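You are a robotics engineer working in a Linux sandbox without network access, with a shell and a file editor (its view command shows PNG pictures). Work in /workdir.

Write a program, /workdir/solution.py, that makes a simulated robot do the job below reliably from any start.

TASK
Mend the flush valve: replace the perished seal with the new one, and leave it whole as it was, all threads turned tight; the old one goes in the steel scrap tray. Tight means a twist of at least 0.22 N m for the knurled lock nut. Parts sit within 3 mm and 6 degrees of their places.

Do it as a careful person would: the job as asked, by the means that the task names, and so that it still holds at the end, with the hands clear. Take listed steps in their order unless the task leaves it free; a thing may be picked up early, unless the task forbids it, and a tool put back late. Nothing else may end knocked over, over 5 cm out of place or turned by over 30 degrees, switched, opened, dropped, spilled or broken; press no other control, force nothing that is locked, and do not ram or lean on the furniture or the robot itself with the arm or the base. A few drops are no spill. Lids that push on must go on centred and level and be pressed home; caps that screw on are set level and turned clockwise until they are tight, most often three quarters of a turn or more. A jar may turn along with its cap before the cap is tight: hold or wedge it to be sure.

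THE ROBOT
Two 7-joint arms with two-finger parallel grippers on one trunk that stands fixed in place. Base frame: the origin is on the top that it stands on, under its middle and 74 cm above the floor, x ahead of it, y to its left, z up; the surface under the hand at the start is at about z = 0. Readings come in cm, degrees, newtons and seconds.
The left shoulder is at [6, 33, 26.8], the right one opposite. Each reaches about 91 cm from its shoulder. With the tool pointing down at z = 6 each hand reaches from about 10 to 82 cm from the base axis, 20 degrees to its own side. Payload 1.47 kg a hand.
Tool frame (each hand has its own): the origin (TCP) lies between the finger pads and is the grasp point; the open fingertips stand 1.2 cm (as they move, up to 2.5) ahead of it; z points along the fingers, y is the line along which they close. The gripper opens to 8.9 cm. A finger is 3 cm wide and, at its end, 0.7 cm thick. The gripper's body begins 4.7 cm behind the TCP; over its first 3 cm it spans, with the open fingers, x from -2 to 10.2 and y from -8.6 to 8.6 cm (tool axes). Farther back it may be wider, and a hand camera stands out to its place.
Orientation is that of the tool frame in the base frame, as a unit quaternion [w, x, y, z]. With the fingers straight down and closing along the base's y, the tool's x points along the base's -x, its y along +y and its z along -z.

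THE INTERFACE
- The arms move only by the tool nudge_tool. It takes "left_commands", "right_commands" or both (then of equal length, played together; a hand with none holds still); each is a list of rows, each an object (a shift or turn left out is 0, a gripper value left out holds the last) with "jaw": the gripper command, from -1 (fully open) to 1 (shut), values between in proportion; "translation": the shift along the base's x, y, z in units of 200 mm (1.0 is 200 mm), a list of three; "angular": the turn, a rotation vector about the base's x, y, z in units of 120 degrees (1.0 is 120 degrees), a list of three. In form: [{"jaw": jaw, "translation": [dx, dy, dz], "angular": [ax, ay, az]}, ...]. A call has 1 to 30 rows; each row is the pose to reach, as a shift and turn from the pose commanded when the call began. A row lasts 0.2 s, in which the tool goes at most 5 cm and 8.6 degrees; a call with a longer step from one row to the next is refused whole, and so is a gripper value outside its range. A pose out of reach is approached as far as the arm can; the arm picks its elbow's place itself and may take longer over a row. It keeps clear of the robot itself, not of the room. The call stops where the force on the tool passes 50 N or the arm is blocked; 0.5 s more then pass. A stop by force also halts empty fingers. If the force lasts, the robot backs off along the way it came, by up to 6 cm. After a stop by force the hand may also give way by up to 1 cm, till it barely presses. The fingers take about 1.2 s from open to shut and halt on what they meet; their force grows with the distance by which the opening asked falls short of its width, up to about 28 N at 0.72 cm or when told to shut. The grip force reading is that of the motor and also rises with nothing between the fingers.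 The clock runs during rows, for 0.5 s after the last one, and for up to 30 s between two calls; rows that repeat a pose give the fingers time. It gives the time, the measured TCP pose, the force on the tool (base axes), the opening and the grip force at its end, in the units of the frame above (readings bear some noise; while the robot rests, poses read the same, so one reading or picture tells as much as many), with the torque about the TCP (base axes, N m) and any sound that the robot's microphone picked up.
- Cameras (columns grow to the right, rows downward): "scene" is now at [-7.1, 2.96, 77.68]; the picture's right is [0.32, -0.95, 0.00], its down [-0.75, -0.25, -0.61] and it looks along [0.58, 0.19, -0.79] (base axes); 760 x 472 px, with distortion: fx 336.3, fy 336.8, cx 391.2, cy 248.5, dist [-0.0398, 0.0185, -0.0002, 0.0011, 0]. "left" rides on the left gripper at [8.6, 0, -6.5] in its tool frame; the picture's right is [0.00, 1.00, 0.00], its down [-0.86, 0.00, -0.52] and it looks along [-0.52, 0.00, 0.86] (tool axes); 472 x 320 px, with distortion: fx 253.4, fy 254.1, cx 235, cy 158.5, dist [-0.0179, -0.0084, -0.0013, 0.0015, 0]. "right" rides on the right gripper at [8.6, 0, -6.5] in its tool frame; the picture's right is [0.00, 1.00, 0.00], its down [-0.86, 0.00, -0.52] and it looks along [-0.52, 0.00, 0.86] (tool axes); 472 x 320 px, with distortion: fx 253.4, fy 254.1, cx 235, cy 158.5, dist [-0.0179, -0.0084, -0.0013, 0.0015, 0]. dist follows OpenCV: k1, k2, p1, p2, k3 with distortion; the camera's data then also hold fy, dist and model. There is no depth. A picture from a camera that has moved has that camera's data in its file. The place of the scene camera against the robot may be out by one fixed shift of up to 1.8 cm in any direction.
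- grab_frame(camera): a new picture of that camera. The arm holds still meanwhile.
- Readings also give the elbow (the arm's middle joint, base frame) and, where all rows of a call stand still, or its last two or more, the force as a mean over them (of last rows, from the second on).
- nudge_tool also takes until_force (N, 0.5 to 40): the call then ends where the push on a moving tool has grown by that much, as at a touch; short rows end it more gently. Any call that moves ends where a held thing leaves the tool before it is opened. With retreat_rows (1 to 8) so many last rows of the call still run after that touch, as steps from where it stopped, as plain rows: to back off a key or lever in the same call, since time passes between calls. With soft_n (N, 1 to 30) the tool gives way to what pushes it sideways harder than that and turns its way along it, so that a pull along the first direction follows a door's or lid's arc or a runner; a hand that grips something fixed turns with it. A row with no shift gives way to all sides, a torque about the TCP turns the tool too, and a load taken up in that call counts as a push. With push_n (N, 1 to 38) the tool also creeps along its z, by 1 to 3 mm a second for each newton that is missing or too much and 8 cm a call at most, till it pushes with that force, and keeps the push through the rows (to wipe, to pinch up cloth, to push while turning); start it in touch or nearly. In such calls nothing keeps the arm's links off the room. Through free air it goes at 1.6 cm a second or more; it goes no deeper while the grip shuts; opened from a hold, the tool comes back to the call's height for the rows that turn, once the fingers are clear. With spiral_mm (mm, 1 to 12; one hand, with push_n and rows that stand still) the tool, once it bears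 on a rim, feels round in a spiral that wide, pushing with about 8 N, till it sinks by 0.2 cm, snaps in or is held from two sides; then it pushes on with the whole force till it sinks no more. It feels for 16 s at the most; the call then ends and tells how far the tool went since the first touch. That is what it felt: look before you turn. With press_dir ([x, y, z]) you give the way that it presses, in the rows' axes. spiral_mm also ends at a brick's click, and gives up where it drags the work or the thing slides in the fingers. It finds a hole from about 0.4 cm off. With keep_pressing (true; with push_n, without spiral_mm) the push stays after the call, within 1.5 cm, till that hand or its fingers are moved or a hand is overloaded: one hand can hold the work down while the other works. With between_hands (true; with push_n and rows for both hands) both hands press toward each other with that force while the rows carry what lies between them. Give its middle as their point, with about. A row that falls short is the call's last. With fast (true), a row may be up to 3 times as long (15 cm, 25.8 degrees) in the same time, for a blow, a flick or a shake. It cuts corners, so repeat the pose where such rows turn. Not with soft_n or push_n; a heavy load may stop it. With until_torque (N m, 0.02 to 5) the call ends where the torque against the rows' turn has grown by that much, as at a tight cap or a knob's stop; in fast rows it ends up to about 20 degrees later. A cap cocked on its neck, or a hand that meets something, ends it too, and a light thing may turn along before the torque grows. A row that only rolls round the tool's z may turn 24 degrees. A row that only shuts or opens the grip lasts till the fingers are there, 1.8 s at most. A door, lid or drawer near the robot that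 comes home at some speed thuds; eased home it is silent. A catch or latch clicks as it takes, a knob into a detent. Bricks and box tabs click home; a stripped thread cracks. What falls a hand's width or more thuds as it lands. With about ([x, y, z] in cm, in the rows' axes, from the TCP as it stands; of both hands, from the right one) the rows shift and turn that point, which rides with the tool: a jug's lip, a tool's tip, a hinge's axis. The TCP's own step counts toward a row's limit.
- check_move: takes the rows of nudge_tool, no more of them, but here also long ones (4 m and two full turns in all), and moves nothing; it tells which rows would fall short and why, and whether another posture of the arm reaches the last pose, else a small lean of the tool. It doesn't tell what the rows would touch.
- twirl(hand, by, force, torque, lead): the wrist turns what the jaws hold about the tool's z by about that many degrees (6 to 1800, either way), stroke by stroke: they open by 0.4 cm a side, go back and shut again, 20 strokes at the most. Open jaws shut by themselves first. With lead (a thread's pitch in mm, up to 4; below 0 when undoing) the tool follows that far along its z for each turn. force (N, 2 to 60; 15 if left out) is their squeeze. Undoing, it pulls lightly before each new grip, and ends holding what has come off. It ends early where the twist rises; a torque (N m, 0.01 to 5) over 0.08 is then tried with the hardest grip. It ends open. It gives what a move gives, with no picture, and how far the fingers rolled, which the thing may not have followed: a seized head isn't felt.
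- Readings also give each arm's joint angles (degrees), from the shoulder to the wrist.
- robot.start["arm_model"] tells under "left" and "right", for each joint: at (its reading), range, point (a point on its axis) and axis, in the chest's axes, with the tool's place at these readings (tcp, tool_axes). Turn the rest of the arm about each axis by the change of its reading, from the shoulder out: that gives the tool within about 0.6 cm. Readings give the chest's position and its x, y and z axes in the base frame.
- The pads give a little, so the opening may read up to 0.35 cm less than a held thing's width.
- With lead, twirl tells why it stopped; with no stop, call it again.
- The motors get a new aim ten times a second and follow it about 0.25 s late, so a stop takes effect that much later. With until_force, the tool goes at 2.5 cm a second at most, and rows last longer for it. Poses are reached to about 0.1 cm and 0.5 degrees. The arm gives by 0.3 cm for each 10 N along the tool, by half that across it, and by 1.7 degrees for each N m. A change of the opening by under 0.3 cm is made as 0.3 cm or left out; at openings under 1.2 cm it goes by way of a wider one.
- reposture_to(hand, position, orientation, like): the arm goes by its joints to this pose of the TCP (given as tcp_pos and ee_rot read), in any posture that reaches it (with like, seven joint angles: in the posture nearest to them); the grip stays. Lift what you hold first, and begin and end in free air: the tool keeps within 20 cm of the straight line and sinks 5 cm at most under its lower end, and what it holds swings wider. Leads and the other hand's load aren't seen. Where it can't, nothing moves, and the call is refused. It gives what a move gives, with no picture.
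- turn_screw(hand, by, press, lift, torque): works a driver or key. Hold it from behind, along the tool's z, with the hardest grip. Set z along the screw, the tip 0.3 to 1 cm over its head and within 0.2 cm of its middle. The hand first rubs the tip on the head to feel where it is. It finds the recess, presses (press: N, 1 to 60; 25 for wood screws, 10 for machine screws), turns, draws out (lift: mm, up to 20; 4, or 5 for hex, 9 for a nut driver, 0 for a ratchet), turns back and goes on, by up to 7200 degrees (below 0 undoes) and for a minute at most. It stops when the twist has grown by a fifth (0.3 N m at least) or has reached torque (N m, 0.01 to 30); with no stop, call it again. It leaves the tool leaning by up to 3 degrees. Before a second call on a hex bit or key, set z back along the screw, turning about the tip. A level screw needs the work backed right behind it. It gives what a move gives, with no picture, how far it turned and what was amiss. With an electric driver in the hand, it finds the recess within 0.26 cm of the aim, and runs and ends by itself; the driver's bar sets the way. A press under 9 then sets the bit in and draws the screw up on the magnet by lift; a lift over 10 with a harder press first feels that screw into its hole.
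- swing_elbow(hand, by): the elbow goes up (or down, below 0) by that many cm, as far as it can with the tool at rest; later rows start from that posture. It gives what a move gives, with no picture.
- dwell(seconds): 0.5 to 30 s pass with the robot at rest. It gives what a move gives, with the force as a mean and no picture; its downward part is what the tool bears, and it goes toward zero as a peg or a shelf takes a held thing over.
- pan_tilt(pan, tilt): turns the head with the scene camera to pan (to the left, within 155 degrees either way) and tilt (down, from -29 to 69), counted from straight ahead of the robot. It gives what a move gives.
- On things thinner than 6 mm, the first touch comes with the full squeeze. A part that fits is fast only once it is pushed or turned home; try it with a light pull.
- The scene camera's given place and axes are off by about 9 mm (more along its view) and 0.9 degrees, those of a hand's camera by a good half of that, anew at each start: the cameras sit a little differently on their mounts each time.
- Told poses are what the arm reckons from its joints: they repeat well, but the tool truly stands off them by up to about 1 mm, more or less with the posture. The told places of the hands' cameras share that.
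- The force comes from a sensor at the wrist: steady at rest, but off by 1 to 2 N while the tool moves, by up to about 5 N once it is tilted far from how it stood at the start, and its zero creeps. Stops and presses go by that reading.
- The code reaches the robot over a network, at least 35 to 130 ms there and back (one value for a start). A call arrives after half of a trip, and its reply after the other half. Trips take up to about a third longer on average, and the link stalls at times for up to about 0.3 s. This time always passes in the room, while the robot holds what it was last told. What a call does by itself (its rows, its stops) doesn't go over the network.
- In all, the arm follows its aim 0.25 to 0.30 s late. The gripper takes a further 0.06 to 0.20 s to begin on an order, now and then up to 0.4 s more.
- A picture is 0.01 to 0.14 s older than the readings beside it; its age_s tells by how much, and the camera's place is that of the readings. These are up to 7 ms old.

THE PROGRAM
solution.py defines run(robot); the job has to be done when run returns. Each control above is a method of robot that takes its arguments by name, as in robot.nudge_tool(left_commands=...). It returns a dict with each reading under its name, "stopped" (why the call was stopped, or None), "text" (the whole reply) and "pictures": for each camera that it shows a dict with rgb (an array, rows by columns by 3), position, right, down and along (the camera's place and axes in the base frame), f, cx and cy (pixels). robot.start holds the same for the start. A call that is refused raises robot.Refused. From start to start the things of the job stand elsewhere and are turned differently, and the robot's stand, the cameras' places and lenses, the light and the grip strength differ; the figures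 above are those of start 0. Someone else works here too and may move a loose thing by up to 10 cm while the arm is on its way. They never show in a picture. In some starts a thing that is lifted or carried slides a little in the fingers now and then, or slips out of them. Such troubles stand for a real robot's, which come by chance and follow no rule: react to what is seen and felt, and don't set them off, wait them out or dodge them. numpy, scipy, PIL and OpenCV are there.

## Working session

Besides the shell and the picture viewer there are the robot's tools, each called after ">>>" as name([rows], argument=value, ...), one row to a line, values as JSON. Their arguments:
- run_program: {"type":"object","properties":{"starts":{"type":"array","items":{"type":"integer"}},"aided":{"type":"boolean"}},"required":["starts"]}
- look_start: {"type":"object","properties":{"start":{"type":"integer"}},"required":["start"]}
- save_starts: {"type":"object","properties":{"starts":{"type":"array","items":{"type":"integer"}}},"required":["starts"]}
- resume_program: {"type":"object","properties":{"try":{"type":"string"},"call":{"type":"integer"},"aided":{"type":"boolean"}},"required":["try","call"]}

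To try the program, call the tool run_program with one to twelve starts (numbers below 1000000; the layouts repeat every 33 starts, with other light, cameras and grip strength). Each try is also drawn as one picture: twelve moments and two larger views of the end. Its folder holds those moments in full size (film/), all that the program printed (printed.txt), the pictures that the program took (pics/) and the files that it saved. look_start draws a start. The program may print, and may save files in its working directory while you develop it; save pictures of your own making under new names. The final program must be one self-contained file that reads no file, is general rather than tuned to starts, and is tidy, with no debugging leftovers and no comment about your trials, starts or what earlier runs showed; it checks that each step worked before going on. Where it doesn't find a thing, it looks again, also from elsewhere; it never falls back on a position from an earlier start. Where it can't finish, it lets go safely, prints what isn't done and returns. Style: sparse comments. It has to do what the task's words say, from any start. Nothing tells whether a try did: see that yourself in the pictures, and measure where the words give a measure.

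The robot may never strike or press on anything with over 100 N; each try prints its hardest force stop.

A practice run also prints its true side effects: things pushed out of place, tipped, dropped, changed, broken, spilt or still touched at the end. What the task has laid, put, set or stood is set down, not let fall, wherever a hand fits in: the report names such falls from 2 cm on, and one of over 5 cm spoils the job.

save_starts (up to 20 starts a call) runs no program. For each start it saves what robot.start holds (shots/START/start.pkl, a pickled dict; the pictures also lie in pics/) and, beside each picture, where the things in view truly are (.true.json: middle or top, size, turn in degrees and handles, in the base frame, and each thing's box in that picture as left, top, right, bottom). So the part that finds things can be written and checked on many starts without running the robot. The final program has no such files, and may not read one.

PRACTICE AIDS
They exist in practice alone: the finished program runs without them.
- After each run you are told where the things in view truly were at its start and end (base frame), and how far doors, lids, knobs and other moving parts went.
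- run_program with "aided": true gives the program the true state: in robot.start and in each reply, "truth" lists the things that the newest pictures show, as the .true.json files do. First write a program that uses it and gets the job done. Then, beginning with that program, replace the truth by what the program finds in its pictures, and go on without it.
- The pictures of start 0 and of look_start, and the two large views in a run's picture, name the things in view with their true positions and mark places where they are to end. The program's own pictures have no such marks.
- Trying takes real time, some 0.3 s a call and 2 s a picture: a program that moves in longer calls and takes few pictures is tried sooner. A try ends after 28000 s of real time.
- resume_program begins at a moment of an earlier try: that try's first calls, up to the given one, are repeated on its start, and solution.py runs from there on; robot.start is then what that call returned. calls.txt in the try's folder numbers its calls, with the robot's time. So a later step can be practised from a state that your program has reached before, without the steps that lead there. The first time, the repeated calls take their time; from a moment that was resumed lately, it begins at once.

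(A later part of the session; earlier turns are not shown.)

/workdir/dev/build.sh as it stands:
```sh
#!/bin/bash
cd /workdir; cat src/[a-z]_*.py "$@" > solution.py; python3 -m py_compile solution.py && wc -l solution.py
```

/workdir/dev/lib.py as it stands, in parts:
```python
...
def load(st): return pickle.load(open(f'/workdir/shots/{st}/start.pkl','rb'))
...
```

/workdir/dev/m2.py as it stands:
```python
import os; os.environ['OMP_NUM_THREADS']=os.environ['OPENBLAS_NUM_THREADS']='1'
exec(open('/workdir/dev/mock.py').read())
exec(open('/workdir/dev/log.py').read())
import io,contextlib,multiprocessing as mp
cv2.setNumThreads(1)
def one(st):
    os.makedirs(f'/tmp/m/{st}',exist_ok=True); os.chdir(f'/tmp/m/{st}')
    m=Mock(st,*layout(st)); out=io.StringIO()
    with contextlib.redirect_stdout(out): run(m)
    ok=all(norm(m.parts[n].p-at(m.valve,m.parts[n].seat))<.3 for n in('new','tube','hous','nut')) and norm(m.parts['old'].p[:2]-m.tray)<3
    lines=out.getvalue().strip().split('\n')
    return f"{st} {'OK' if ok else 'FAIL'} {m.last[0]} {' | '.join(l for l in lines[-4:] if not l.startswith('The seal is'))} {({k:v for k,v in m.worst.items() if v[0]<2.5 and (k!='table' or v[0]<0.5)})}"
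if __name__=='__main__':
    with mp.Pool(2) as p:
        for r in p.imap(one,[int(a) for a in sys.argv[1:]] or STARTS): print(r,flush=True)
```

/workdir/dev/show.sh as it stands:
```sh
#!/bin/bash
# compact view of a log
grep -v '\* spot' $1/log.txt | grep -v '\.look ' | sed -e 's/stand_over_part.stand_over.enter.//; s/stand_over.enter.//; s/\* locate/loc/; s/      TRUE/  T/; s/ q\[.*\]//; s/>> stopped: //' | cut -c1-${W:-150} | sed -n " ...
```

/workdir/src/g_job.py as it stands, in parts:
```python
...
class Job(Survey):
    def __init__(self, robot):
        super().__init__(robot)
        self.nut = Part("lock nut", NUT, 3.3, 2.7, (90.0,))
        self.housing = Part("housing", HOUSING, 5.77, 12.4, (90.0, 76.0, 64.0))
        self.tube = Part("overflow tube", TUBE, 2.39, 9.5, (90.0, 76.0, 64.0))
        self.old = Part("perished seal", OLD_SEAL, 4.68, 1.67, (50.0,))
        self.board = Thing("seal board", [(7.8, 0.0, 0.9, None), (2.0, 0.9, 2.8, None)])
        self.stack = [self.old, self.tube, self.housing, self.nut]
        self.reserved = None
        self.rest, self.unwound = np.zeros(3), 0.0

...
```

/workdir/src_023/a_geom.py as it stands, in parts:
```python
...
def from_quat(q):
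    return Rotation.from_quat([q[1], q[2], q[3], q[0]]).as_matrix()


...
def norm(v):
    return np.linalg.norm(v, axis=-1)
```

>>> run_program(starts=[15,0,2,5,7,13], aided=true)

```text
start 15: the program ran to its end; ended at 183 s after 128 calls; force stops 0; side effects: none; picture: runs/024_start15/film.png
truly, at the start (base frame, cm): flush valve base middle [21.1, -23.6, 8.1], turned -127.0 degrees; valve housing middle [21.1, -23.6, 7.8], turned -127.0 degrees; knurled lock nut middle [21.1, -23.6, 15.2], turned -127.0 degrees; perished seal middle [21.1, -23.6, 3.5], turned -127.0 degrees; scrap top [13.4, 10.4, 0.4], turned -68.0 degrees; small t-shirt middle [42.8, -56.1, 3.2], its own corners (two of the hem, then the upper outer ends) [[34.9, -56.5, 0.1], [42.1, -55.7, 0.1], [47.7, -65.9, 0.1], [37.3, -48.4, 0.1]], the middle of its top edge [51.2, -58.3, 0.5], 21% lying open; valve leaflet middle [46.1, -18.3, 13.3], turned -83.0 degrees; seal board middle [13.8, -51.9, 1.4], turned -119.0 degrees; purple towel middle [40.8, 22.3, 1.8], its own corners [[38.6, 29.0, 0.3], [31.6, 14.3, 0.3], [52.6, 12.5, 0.3], [40.6, 27.7, 4.8]], 32% lying open
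truly, at the end (base frame, cm): flush valve base middle [21.2, -23.6, 8.1], turned -122.0 degrees; new seal middle [13.8, -51.9, 2.3], turned -119.0 degrees; overflow tube middle [21.3, -23.6, 8.2], turned -122.0 degrees; valve float middle [21.3, -23.7, 6.0], turned -119.0 degrees; valve housing middle [21.1, -23.5, 10.9], turned -125.0 degrees; knurled lock nut middle [15.0, -8.9, 0.8], turned -28.0 degrees; perished seal middle [21.2, -23.6, 3.4], turned -122.0 degrees; scrap top [13.4, 10.4, 0.4], turned -68.0 degrees; valve leaflet middle [46.1, -18.3, 13.3], turned -83.0 degrees; purple towel middle [40.8, 22.3, 1.8], its own corners [[38.6, 29.0, 0.3], [31.6, 14.3, 0.3], [52.6, 12.5, 0.3], [40.6, 27.7, 4.8]], 32% lying open; seal board middle [13.8, -51.9, 1.4], turned -119.0 degrees
Not finished: the housing slipped out of the fingers
calls 128 sim 182.6 real 409

start 0: the program ran to its end; ended at 379 s after 228 calls; force stops 0; side effects: none; picture: runs/024_start0/film.png
truly, at the start (base frame, cm): flush valve base middle [48.2, 24.7, 8.1], turned 177.0 degrees; new seal middle [25.1, 28.5, 2.3], turned 179.0 degrees; overflow tube middle [48.2, 24.7, 8.2], turned 177.0 degrees; valve float middle [48.2, 24.7, 6.0], turned 177.0 degrees; valve housing middle [48.2, 24.7, 7.8], turned 177.0 degrees; knurled lock nut middle [48.2, 24.7, 15.2], turned 177.0 degrees; perished seal middle [48.2, 24.7, 3.5], turned 177.0 degrees; scrap top [78.9, 28.2, 0.4], turned 154.0 degrees; valve leaflet middle [53.8, -13.7, 13.3], turned 172.0 degrees; seal board middle [25.1, 28.5, 1.4], turned 179.0 degrees; small t-shirt middle [13.9, -12.8, 3.2], its own corners (two of the hem, then the upper outer ends) [[13.5, -4.9, 0.1], [14.3,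 -12.1, 0.1], [4.1, -17.7, 0.1], [21.6, -7.3, 0.1]], the middle of its top edge [11.7, -21.2, 0.5], 21% lying open
truly, at the end (base frame, cm): flush valve base middle [48.5, 24.6, 8.1], turned 174.0 degrees; new seal middle [48.5, 24.5, 3.5], turned 70.0 degrees; valve housing middle [48.5, 24.5, 7.8], turned 173.0 degrees; knurled lock nut middle [48.5, 24.6, 15.2], turned -111.0 degrees; perished seal middle [79.1, 28.4, 0.7], turned 148.0 degrees; scrap top [79.0, 28.2, 0.4], turned 154.0 degrees; valve leaflet middle [53.8, -13.7, 13.3], turned 172.0 degrees; seal board middle [25.1, 28.5, 1.4], turned 179.0 degrees; steel scrap tray middle [79.0, 28.2, 1.4], turned 154.0 degrees
The seal is replaced and the lock nut is tight.
calls 228 sim 378.8 real 768

start 2: the program ran to its end; ended at 394 s after 232 calls; force stops 0; side effects: none; picture: runs/024_start2/film.png
truly, at the start (base frame, cm): flush valve base middle [49.4, 26.3, 8.1], turned 158.0 degrees; new seal middle [29.4, 18.7, 2.3], turned -169.0 degrees; overflow tube middle [49.4, 26.3, 8.2], turned 158.0 degrees; valve float middle [49.4, 26.3, 6.0], turned 158.0 degrees; valve housing middle [49.4, 26.3, 7.8], turned 158.0 degrees; knurled lock nut middle [49.4, 26.3, 15.2], turned 158.0 degrees; perished seal middle [49.4, 26.3, 3.5], turned 158.0 degrees; scrap top [77.5, 11.9, 0.4], turned 166.0 degrees; valve leaflet middle [50.7, -15.2, 13.3], turned 164.0 degrees; seal board middle [29.4, 18.7, 1.4], turned -169.0 degrees
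truly, at the end (base frame, cm): flush valve base middle [49.0, 26.1, 8.1], turned 164.0 degrees; new seal middle [49.0, 26.2, 3.5], turned -103.0 degrees; valve float middle [48.9, 26.1, 6.0], turned 164.0 degrees; valve housing middle [49.0, 26.1, 7.8], turned 163.0 degrees; knurled lock nut middle [49.0, 26.1, 15.2], turned -108.0 degrees; perished seal middle [77.6, 11.5, 0.7], turned 143.0 degrees; scrap top [77.5, 11.9, 0.4], turned 166.0 degrees; valve leaflet middle [50.7, -15.2, 13.3], turned 164.0 degrees; seal board middle [29.4, 18.7, 1.4], turned -169.0 degrees; steel scrap tray middle [77.5, 11.9, 1.4], turned 166.0 degrees
The seal is replaced and the lock nut is tight.
calls 232 sim 394.4 real 723

start 5: the program ran to its end; ended at 148 s after 90 calls; force stops 0; side effects: fv housing is still touched; picture: runs/024_start5/film.png
truly, at the start (base frame, cm): flush valve base middle [51.1, 23.5, 8.1], turned 127.0 degrees; new seal middle [20.8, 23.1, 2.3], turned -172.0 degrees; overflow tube middle [51.1, 23.5, 8.2], turned 127.0 degrees; valve float middle [51.1, 23.5, 6.0], turned 127.0 degrees; valve housing middle [51.1, 23.5, 7.8], turned 127.0 degrees; knurled lock nut middle [51.1, 23.5, 15.2], turned 127.0 degrees; perished seal middle [51.1, 23.5, 3.5], turned 127.0 degrees; scrap top [83.3, 28.3, 0.4], turned -168.0 degrees; valve leaflet middle [57.6, -17.8, 13.3], turned 169.0 degrees; small t-shirt middle [13.9, -12.8, 3.2], its own corners (two of the hem, then the upper outer ends) [[13.5, -4.9, 0.1], [14.3, -12.1, 0.1], [4.1, -17.7, 0.1], [21.6, -7.3, 0.1]], the middle of its top edge [11.7, -21.2, 0.5], 21% lying open; seal board middle [20.8, 23.1, 1.4], turned -172.0 degrees
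truly, at the end (base frame, cm): flush valve base middle [50.9, 23.3, 8.1], turned 128.0 degrees; new seal middle [20.8, 23.1, 2.3], turned -172.0 degrees; overflow tube middle [50.9, 23.3, 8.2], turned 128.0 degrees; valve float middle [50.9, 23.3, 6.0], turned 128.0 degrees; valve housing middle [56.9, 7.8, 7.0], turned 99.0 degrees; knurled lock nut middle [42.1, 8.9, 0.8], turned -110.0 degrees; perished seal middle [50.9, 23.3, 3.5], turned 128.0 degrees; scrap top [83.3, 28.3, 0.4], turned -168.0 degrees; valve leaflet middle [57.6, -17.8, 13.3], turned 169.0 degrees; steel scrap tray middle [83.3, 28.3, 1.4], turned -168.0 degrees; candle middle [40.0, -59.0, 29.8], turned -180.0 degrees; purple towel middle [92.3, -10.8, 1.8], its own corners [[99.0, -8.6, 0.3], [84.3, -1.6, 0.3], [82.5, -22.6, 0.3], [97.7, -10.6, 4.8]], 32% lying open; seal board middle [20.8, 23.1, 1.4], turned -172.0 degrees
Not finished: the housing slipped out of the fingers
calls 90 sim 148.3 real 313

start 7: the program ran to its end; ended at 505 s after 335 calls; force stops 0; side effects: none; picture: runs/024_start7/film.png
truly, at the start (base frame, cm): flush valve base middle [3.0, -19.4, 8.1], turned -99.0 degrees; valve housing middle [3.0, -19.4, 7.8], turned -99.0 degrees; knurled lock nut middle [3.0, -19.4, 15.2], turned -99.0 degrees; scrap top [17.6, 6.4, 0.4], turned -76.0 degrees; valve leaflet middle [39.7, -27.4, 13.3], turned -93.0 degrees; small t-shirt middle [37.8, -61.1, 3.2], its own corners (two of the hem, then the upper outer ends) [[29.9, -61.5, 0.1], [37.1, -60.7, 0.1], [42.7, -70.9, 0.1], [32.3, -53.4, 0.1]], the middle of its top edge [46.2, -63.3, 0.5], 21% lying open; purple towel middle [35.8, 17.3, 1.8], its own corners [[33.6, 24.0, 0.3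], [26.6, 9.3, 0.3], [47.6, 7.5, 0.3], [35.6, 22.7, 4.8]], 32% lying open; steel scrap tray middle [17.6, 6.4, 1.4], turned -76.0 degrees; seal board middle [9.2, -52.4, 1.4], turned -112.0 degrees
truly, at the end (base frame, cm): flush valve base middle [2.7, -19.0, 8.1], turned -92.0 degrees; overflow tube middle [2.6, -19.0, 8.2], turned -92.0 degrees; valve housing middle [2.6, -18.9, 7.8], turned -92.0 degrees; knurled lock nut middle [2.7, -19.0, 15.2], turned -18.0 degrees; perished seal middle [17.9, 6.2, 0.7], turned 133.0 degrees; scrap top [17.6, 6.5, 0.4], turned -76.0 degrees; purple towel middle [35.8, 17.3, 1.8], its own corners [[33.6, 24.0, 0.3], [26.6, 9.3, 0.3], [47.6, 7.5, 0.3], [35.6, 22.7, 4.8]], 32% lying open; steel scrap tray middle [17.6, 6.5, 1.4], turned -76.0 degrees; valve leaflet middle [39.7, -27.4, 13.3], turned -93.0 degrees
The seal is replaced and the lock nut is tight.
calls 335 sim 505.1 real 1021

start 13: the program ran to its end; ended at 529 s after 346 calls; force stops 0; side effects: none; picture: runs/024_start13/film.png
truly, at the start (base frame, cm): flush valve base middle [22.9, -40.3, 8.1], turned -130.0 degrees; new seal middle [4.9, -50.1, 2.3], turned -114.0 degrees; overflow tube middle [22.9, -40.3, 8.2], turned -130.0 degrees; valve float middle [22.9, -40.3, 6.0], turned -130.0 degrees; valve housing middle [22.9, -40.3, 7.8], turned -130.0 degrees; knurled lock nut middle [22.9, -40.3, 15.2], turned -130.0 degrees; perished seal middle [22.9, -40.3, 3.5], turned -130.0 degrees; scrap top [13.4, 9.5, 0.4], turned -76.0 degrees; valve leaflet middle [42.9, -24.1, 13.3], turned -96.0 degrees; seal board middle [4.9, -50.1, 1.4], turned -114.0 degrees; purple towel middle [35.8, 17.2, 1.8], its own corners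 [[33.6, 24.0, 0.3], [26.6, 9.3, 0.3], [47.6, 7.5, 0.3], [35.6, 22.7, 4.8]], 32% lying open; small t-shirt middle [37.8, -61.1, 3.2], its own corners (two of the hem, then the upper outer ends) [[29.9, -61.5, 0.1], [37.1, -60.7, 0.1], [42.7, -70.9, 0.1], [32.3, -53.4, 0.1]], the middle of its top edge [46.2, -63.3, 0.5], 21% lying open; steel scrap tray middle [13.4, 9.5, 1.4], turned -76.0 degrees
truly, at the end (base frame, cm): flush valve base middle [23.5, -39.4, 8.1], turned -124.0 degrees; new seal middle [23.5, -39.4, 3.5], turned -102.0 degrees; overflow tube middle [23.5, -39.5, 8.2], turned -94.0 degrees; valve float middle [23.5, -39.5, 6.0], turned -94.0 degrees; valve housing middle [23.5, -39.4, 7.8], turned -80.0 degrees; knurled lock nut middle [23.5, -39.4, 15.2], turned 90.0 degrees; perished seal middle [13.5, 9.1, 0.7], turned -59.0 degrees; scrap top [13.5, 9.5, 0.4], turned -76.0 degrees; valve leaflet middle [42.9, -24.1, 13.3], turned -96.0 degrees; seal board middle [4.9, -50.1, 1.4], turned -114.0 degrees; small t-shirt middle [37.8, -61.1, 3.2], its own corners (two of the hem, then the upper outer ends) [[29.9, -61.5, 0.1], [37.1, -60.7, 0.1], [42.7, -70.9, 0.1], [32.3, -53.4, 0.1]], the middle of its top edge [46.2, -63.3, 0.5], 21% lying open; radiator bleed key middle [67.6, 19.5, 0.0], turned to -0.0 degrees (shut 0.0, open 90.0); purple towel middle [35.8, 17.2, 1.8], its own corners [[33.6, 24.0, 0.3], [26.6, 9.3, 0.3], [47.6, 7.5, 0.3], [35.6, 22.7, 4.8]], 32% lying open
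truly, parts that move: radiator bleed key turns from 0 (shut) to 90 (open) degrees: -0 at the start, -0 to -0 on the way, -0 at the end
The seal is replaced and the lock nut is tight.
calls 346 sim 529.2 real 1039
```

```bash
cd /workdir; for s in 15 5; do W=200 dev/show.sh runs/024_start$s | tail -22; echo; done
```

```text
  T nut[21.2, -23.5, 16.6]/-30.0
114 t=161.9 unscrew.on_thread.go_to_height.move R p[21.25 -23.59 19.02] az-92 F[-0.4 0.4 -0.2] Mz0.000 w3.36
  T nut[21.2, -23.5, 17.1]/-30.0
115 t=162.8 unscrew.lift.go_to_height.move R p[21.25 -23.58 20.60] az-92 F[0.0 0.3 -0.8] Mz0.000 w3.36
  T nut[21.2, -23.5, 18.7]/-30.0
116 t=164.3 set_aside.travel R p[14.97 -8.99 20.63] az-90 F[-0.3 0.1 0.3] Mz0.010 w3.36
  T nut[14.9, -8.9, 18.7]/-28.0
117 t=165.7 set_aside.go_to_height.move R p[14.95 -9.04 5.25] az-90 F[-0.4 0.2 -0.2] Mz0.010 w3.36
  T nut[14.9, -9.0, 3.3]/-28.0
118 t=168.0 set_aside.lower.go_to_height.move R p[15.02 -8.93 2.76] az-90 F[0.4 0.3 -0.2] Mz0.000 w3.36 >> stopped in row 8 (right hand): the force on the tool changed by as much as was asked; the com
  T nut[15.0, -8.9, 0.8]/-28.0
119 t=169.8 set_aside.let_go R p[14.96 -9.02 2.77] az-90 F[-0.2 0.1 0.1] Mz0.000 w4.56
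120 t=170.8 set_aside.let_go.go_to_height.move R p[14.99 -8.95 7.09] az-90 F[-0.2 0.5 0.1] Mz-0.010 w4.56
121 t=172.7 take.travel R p[23.04 -20.39 22.02] az-133 F[0.0 0.2 -0.1] Mz0.010 w4.56
122 t=173.7 take.travel R p[21.21 -23.54 21.57] az-135 F[-0.6 0.1 -0.2] Mz0.000 w4.56
    loc ('valve', True, [21.26, -23.5])
124 t=174.9 take.move R p[21.49 -23.25 20.11] az-135 F[-0.2 0.4 0.4] Mz-0.010 w7.76
125 t=175.7 take.move R p[21.48 -23.33 19.51] az-135 F[-0.3 1.0 -0.2] Mz0.020 w7.76
126 t=178.7 take.lower.go_to_height.move R p[21.45 -23.33 13.57] az-135 F[0.1 0.2 0.1] Mz-0.010 w7.76
127 t=180.7 take.shut_on.grip R p[21.46 -23.34 13.59] az-135 F[0.2 0.1 0.3] Mz-0.010 w5.72
128 t=182.6 take.lift.go_to_height.move R p[21.42 -23.28 30.17] az-135 F[-0.8 0.4 -0.2] Mz0.020 w2.28 >> stopped in row 7 (right hand): the held thing left the tool; the commanded pose is now the meas
  T tube[21.3, -23.6, 8.2]/-122.0 hous[21.1, -23.5, 10.9]/-125.0/tilt6 old[21.2, -23.6, 3.4]/-122.0

76 t=122.9 set_aside.go_to_height.move L p[42.02 9.02 5.21] az-60 F[0.0 0.3 0.1] Mz0.000 w3.31
  T nut[42.1, 8.9, 3.3]/-110.0
77 t=125.3 set_aside.lower.go_to_height.move L p[42.01 8.99 2.71] az-60 F[-0.2 0.5 0.7] Mz0.010 w3.31 >> stopped in row 8 (left hand): the force on the tool changed by as much as was asked; the comman
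  T nut[42.1, 8.9, 0.8]/-110.0
78 t=127.3 set_aside.let_go L p[42.02 8.99 2.70] az-60 F[-0.3 0.5 0.0] Mz0.000 w4.60
79 t=128.4 set_aside.let_go.go_to_height.move L p[41.95 8.96 7.12] az-60 F[0.2 0.1 0.1] Mz0.000 w4.60
80 t=129.9 take.travel L p[41.87 8.84 19.71] az-60 F[-0.2 0.2 0.0] Mz0.000 w4.60
81 t=131.9 take.travel L p[50.82 23.20 21.60] az-60 F[0.0 0.2 0.1] Mz0.000 w4.60
    loc ('valve', True, [50.77, 23.27])
83 t=134.4 take.move L p[50.80 23.31 20.10] az-60 F[-0.1 0.5 0.6] Mz0.010 w7.79
84 t=135.2 take.move L p[50.75 23.26 19.58] az-60 F[-0.2 0.5 0.4] Mz0.000 w7.79
85 t=138.2 take.lower.go_to_height.move L p[50.76 23.25 13.57] az-60 F[-0.2 0.1 0.1] Mz0.000 w7.79
86 t=140.2 take.shut_on.grip L p[50.78 23.25 13.60] az-60 F[-0.2 0.2 0.4] Mz0.000 w5.78
  T hous[50.9, 23.2, 7.8]/128.0
87 t=142.3 take.lift.go_to_height.move L p[50.71 23.28 30.24] az-60 F[-0.3 0.3 -0.6] Mz0.010 w5.78
  T base[50.9, 23.3, 8.1]/128.0 hous[50.8, 23.3, 24.5]/128.0 old[50.9, 23.3, 3.5]/128.0
88 t=144.7 set_aside.travel L p[56.97 7.58 30.32] az-90 F[-0.3 0.1 -0.2] Mz0.010 w5.78
  T hous[57.0, 7.6, 24.6]/98.0
89 t=146.9 set_aside.go_to_height.move L p[57.01 7.48 14.88] az-90 F[0.1 0.3 -0.2] Mz0.000 w5.78
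  T hous[57.0, 7.5, 9.1]/98.0
90 t=148.3 set_aside.lower.go_to_height.move L p[57.08 7.42 14.59] az-90 F[-1.8 -0.1 5.2] Mz0.010 w4.37 >> stopped in row 4 (left hand): the force on the tool changed by as much as was asked; the comm
  T hous[56.9, 7.8, 7.0]/99.0/tilt11
```

View /workdir/runs/024_start5/film.png

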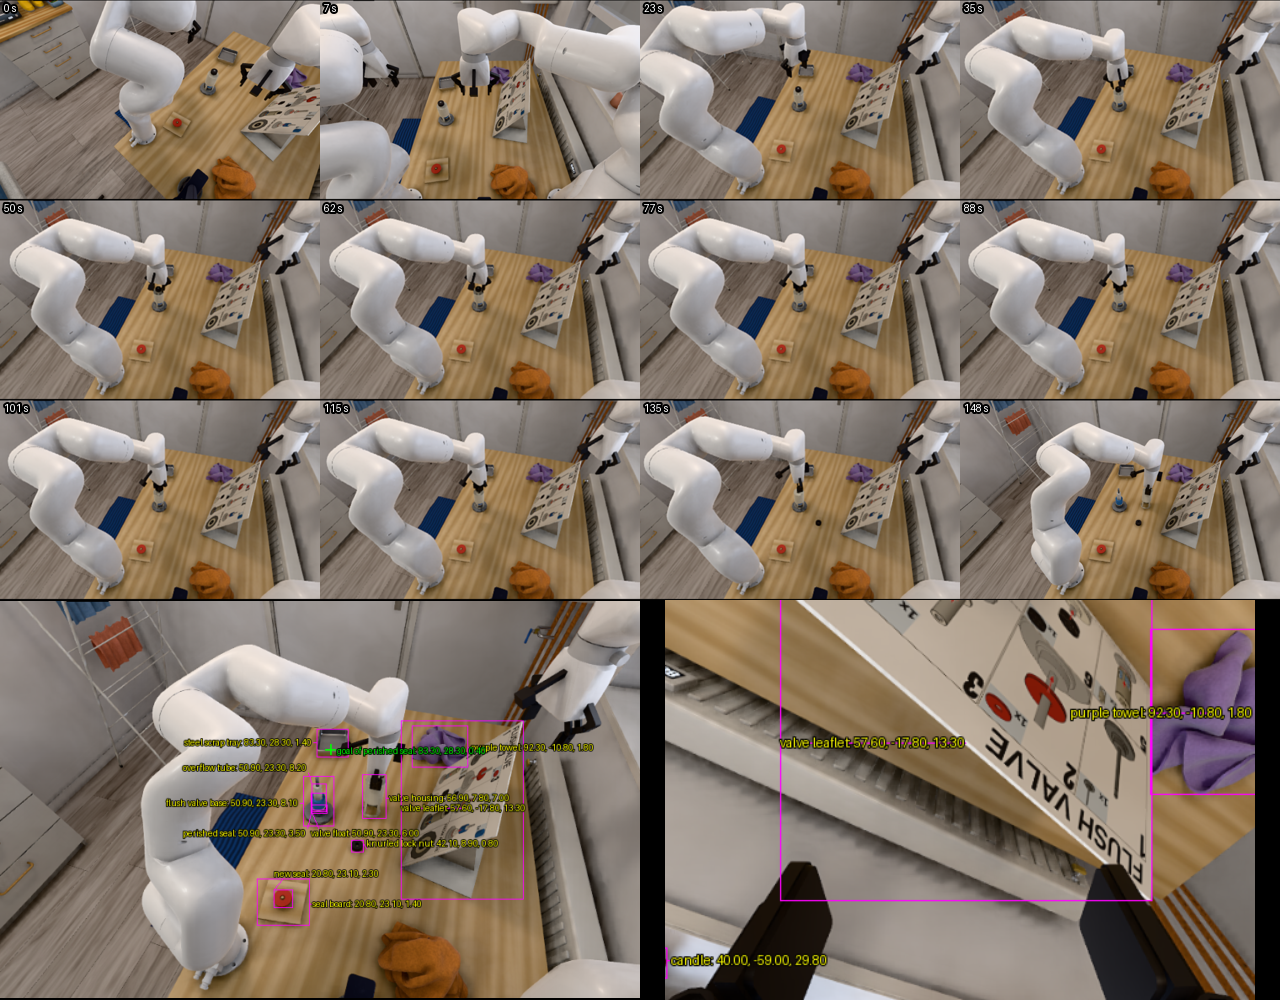

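```bash
cd /workdir; cat > dev/events.py <<'EOF'
"""in-hand slides of held parts and moves of things that nobody held"""
import pickle,sys,re,numpy as np
from scipy.spatial.transform import Rotation as R
N={'new seal':'new','overflow tube':'tube','valve housing':'hous','knurled lock nut':'nut','perished seal':'old','scrap':'tray','seal board':'board','flush valve base':'base'}
W={'new':4.6,'old':4.6,'tube':2.39,'hous':5.77,'nut':3.3}
for folder in sys.argv[1:]:
    st,rec=pickle.load(open(folder+'/replay.pkl','rb'))
    names={int(l.split()[0]):[w for w in l.split()[1:4] if not w.startswith(('t=','cpu='))][0] for l in open(folder+'/log.txt') if re.match(r'\d+ ',l)}
    print('==',folder); state=dict(st); held=None; last={}; h='left'
    for n,(name,kw,rep) in enumerate(rec,1):
        if isinstance(rep,str): continue
        state.update(rep)
        if name in('nudge_tool','reposture_to'): h=kw.get('hand') or ('left' if 'left_commands' in kw else 'right')
        p=np.array(state[h+'_tcp_pos']); v=state[h+'_ee_rot']; r=R.from_quat([v[1],v[2],v[3],v[0]]).as_matrix(); w=state[h+'_opening']
        T={N[t['name']]:(np.array(t.get('centre') or t.get('top')),t.get('yaw'),t.get('tilt') or 0) for t in rep.get('truth') or [] if t['name'] in N}
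        if held and (state[h+'_grip_force']<8 or abs(w-W[held[0]])>0.5):
            if 'let_go' not in names[n] and 'regrip' not in names[n] and 'screw_on' not in names[n]: print(f"  {n} t={state['time']} {names[n][:40]} LOST {held[0]} held {state['time']-held[2]:.1f}s w={w} p={p} now {T.get(held[0])}")
            held=None
        if held and held[0] in T and 'stroke' not in names[n] and 'tighten' not in names[n] and 'on_thread' not in names[n]:
            o=r.T@(T[held[0]][0]-p)
            if np.linalg.norm(o-held[1])>0.25: print(f"  {n} t={state['time']} {names[n][:40]} SLID {held[0]} held {state['time']-held[2]:.1f}s by {(o-held[1]).round(2)} tilt {T[held[0]][2]} w={w}"); held[1]=o
        if not held and state[h+'_grip_force']>15:
            for k in W:
                if k in T and abs(w-W[k])<0.3 and np.linalg.norm(T[k][0][:2]-p[:2])<1.5 and abs(T[k][0][2]-p[2])<7: held=[k,r.T@(T[k][0]-p),state['time']]
        for k,(c,y,t) in T.items():
            if k in last and not(held and held[0]==k) and np.linalg.norm(c-last[k][0])>1.0: print(f"  {n} t={state['time']} {names[n][:50]} MOVED {k} {last[k][0]} -> {c} tilt {t} (last seen {last[k][1]}) hand {p}")
            last[k]=(c,n)
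EOF
python3 dev/events.py runs/023_* runs/024_*; python3 dev/strokes.py runs/024_start13 | cut -c1-130 | head -0; grep -h 'tighten' runs/024_start{0,2,7,13}/log.txt | grep -o 'Mz[-0-9.]*' | tr '\n' ' '
```

```text
== runs/023_start0
  28 t=41.9 unscrew.wind_back.roll LOST nut held 10.1s w=4.32 p=[48.32 24.73 17.2 ] now (array([48.4, 24.8, 15.3]), 125.0, 0)
  31 t=51.3 unscrew.wind_back.roll LOST nut held 8.0s w=4.45 p=[48.34 24.74 17.37] now (array([48.3, 24.7, 15.5]), 105.0, 0)
  34 t=60.6 unscrew.wind_back.roll LOST nut held 8.0s w=4.37 p=[48.37 24.72 17.55] now (array([48.3, 24.8, 15.6]), 85.0, 0)
  37 t=70.0 unscrew.wind_back.roll LOST nut held 8.0s w=4.45 p=[48.32 24.73 17.62] now (array([48.6, 24.7, 15.7]), 65.0, 0)
  42 t=81.1 unscrew.wind_back.roll LOST nut held 9.8s w=4.45 p=[48.32 24.68 17.76] now (array([48.5, 24.7, 15.9]), 45.0, 0)
  47 t=92.2 unscrew.wind_back.roll LOST nut held 9.7s w=4.37 p=[48.35 24.73 17.96] now (array([48.5, 24.7, 16. ]), 25.0, 0)
  109 t=186.7 discard.let_go MOVED old [79.1 28.2  1.8] -> [79.1 28.2  0.7] tilt 0 (last seen 108) hand [78.6  27.51  3.07]
== runs/023_start15
  34 t=50.9 unscrew.roll SLID nut held 6.8s by [ 0.11 -0.03 -0.24] tilt 0 w=3.24
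  35 t=54.1 unscrew.wind_back.roll LOST nut held 10.0s w=4.36 p=[ 21.09 -23.48  17.29] now (array([ 21. , -23.5,  15.3]), 95.0, 0)
  38 t=64.0 unscrew.wind_back.roll LOST nut held 7.7s w=4.36 p=[ 20.98 -23.53  16.64] now (array([ 21.2, -23.5,  15.4]), -17.0, 0)
== runs/023_start17
  38 t=61.8 unscrew.wind_back.roll LOST nut held 7.9s w=4.35 p=[  3.72 -10.95  17.17] now (array([  3.6, -10.9,  15.2]), -74.0, 0)
  41 t=69.0 unscrew.wind_back.roll LOST nut held 6.0s w=4.44 p=[  3.65 -11.04  17.07] now (array([  3.6, -10.8,  15.3]), 146.0, 0)
  44 t=76.3 unscrew.wind_back.roll LOST nut held 6.1s w=4.35 p=[  3.61 -11.03  17.18] now (array([  3.5, -10.8,  15.4]), -14.0, 0)
  47 t=84.2 unscrew.wind_back.roll LOST nut held 5.9s w=4.35 p=[  3.61 -11.13  17.3 ] now (array([  3.5, -10.9,  15.5]), -174.0, 0)
  50 t=91.4 unscrew.wind_back.roll LOST nut held 5.8s w=4.44 p=[  3.62 -11.09  17.24] now (array([  3.4, -10.8,  15.6]), 27.0, 0)
  53 t=98.3 unscrew.wind_back.roll LOST nut held 5.5s w=4.35 p=[  3.65 -11.11  17.43] now (array([  3.7, -10.9,  15.7]), -144.0, 0)
  56 t=105.0 unscrew.wind_back.roll LOST nut held 5.3s w=4.35 p=[  3.61 -11.1   17.5 ] now (array([  3.4, -10.8,  15.7]), 47.0, 0)
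  63 t=115.0 unscrew.wind_back.roll LOST nut held 8.7s w=4.44 p=[  3.63 -11.02  17.45] now (array([  3.4, -10.9,  15.8]), -123.0, 0)
  68 t=123.5 unscrew.wind_back.roll LOST nut held 7.1s w=4.35 p=[  3.63 -10.99  17.81] now (array([  3.8, -11.2,  15.9]), 67.0, 0)
  74 t=132.4 unscrew.wind_back.roll LOST nut held 7.7s w=4.35 p=[  3.61 -10.97  17.79] now (array([  3.9, -11.1,  16. ]), -103.0, 0)
  79 t=140.8 unscrew.wind_back.roll LOST nut held 6.9s w=4.44 p=[  3.6  -11.    17.94] now (array([  3.8, -11.1,  16. ]), 87.0, 0)
  84 t=149.5 unscrew.wind_back.roll LOST nut held 7.3s w=4.35 p=[  3.61 -10.99  17.93] now (array([  3.7, -10.9,  16.1]), -82.0, 0)
  143 t=242.9 discard.let_go MOVED old [ 1.4 14.8  1.8] -> [ 1.3 14.7  0.7] tilt 0 (last seen 142) hand [ 2.02 14.39  3.35]
  246 t=417.1 screw_on.roll SLID nut held 2.9s by [ 0.2   0.12 -0.1 ] tilt 1 w=3.36
  249 t=424.6 screw_on.roll SLID nut held 3.0s by [ 0.21  0.02 -0.14] tilt 0 w=3.36
== runs/024_start0
  114 t=188.2 discard.let_go MOVED old [79.1 28.4  1.8] -> [79.1 28.4  0.7] tilt 0 (last seen 113) hand [78.68 27.57  3.19]
== runs/024_start13
  173 t=261.4 discard.let_go MOVED old [13.5  9.2  1.8] -> [13.5  9.1  0.7] tilt 0 (last seen 172) hand [13.97  8.69  3.16]
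== runs/024_start15
  128 t=182.6 take.lift.go_to_height.move LOST hous held 1.9s w=2.28 p=[ 21.42 -23.28  30.17] now (array([ 21.1, -23.5,  10.9]), -125.0, 6)
  128 t=182.6 take.lift.go_to_height.move MOVED hous [ 21.2 -23.6   7.8] -> [ 21.1 -23.5  10.9] tilt 6 (last seen 127) hand [ 21.42 -23.28  30.17]
== runs/024_start2
  117 t=199.0 discard.let_go MOVED old [77.6 11.4  1.8] -> [77.6 11.5  0.7] tilt 0 (last seen 116) hand [77.45 12.3   3.19]
== runs/024_start5
  90 t=148.3 set_aside.lower.go_to_height.move LOST hous held 8.1s w=4.37 p=[57.08  7.42 14.59] now (array([56.9,  7.8,  7. ]), 99.0, 11)
  90 t=148.3 set_aside.lower.go_to_height.move MOVED hous [57.   7.5  9.1] -> [56.9  7.8  7. ] tilt 11 (last seen 89) hand [57.08  7.42 14.59]
== runs/024_start7
  173 t=255.8 discard.let_go MOVED old [17.9  6.2  1.8] -> [17.9  6.2  0.7] tilt 0 (last seen 172) hand [18.13  5.45  3.2 ]
Mz-0.050 Mz0.270 Mz0.330 Mz0.390 Mz0.020 Mz0.280 Mz0.330 Mz0.360 Mz-0.030 Mz0.220 Mz0.310 Mz0.350 Mz0.390 Mz0.080 Mz0.340 
```

```bash
cd /workdir; sed -i 's/HOUSING, 5.77, 12.4,/HOUSING, 5.77, 11.0,/; s/TUBE, 2.39, 9.5,/TUBE, 2.39, 8.5,/' src/g_job.py; timeout 550 python3 dev/m2.py 1 3 4 7 && dev/build.sh dev/log.py
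```

```text
1 OK l calls 316 sim 442.3 real 19 {'box0': (0.4, 132), 'edge': (0.8, 258)}
3 OK l calls 336 sim 467.1 real 21 {'box0': (-1.2, 255)}
4 OK r calls 324 sim 447.0 real 19 {}
7 OK r calls 377 sim 521.4 real 22 {'mast': (0.6, 148)}
1613 solution.py
```

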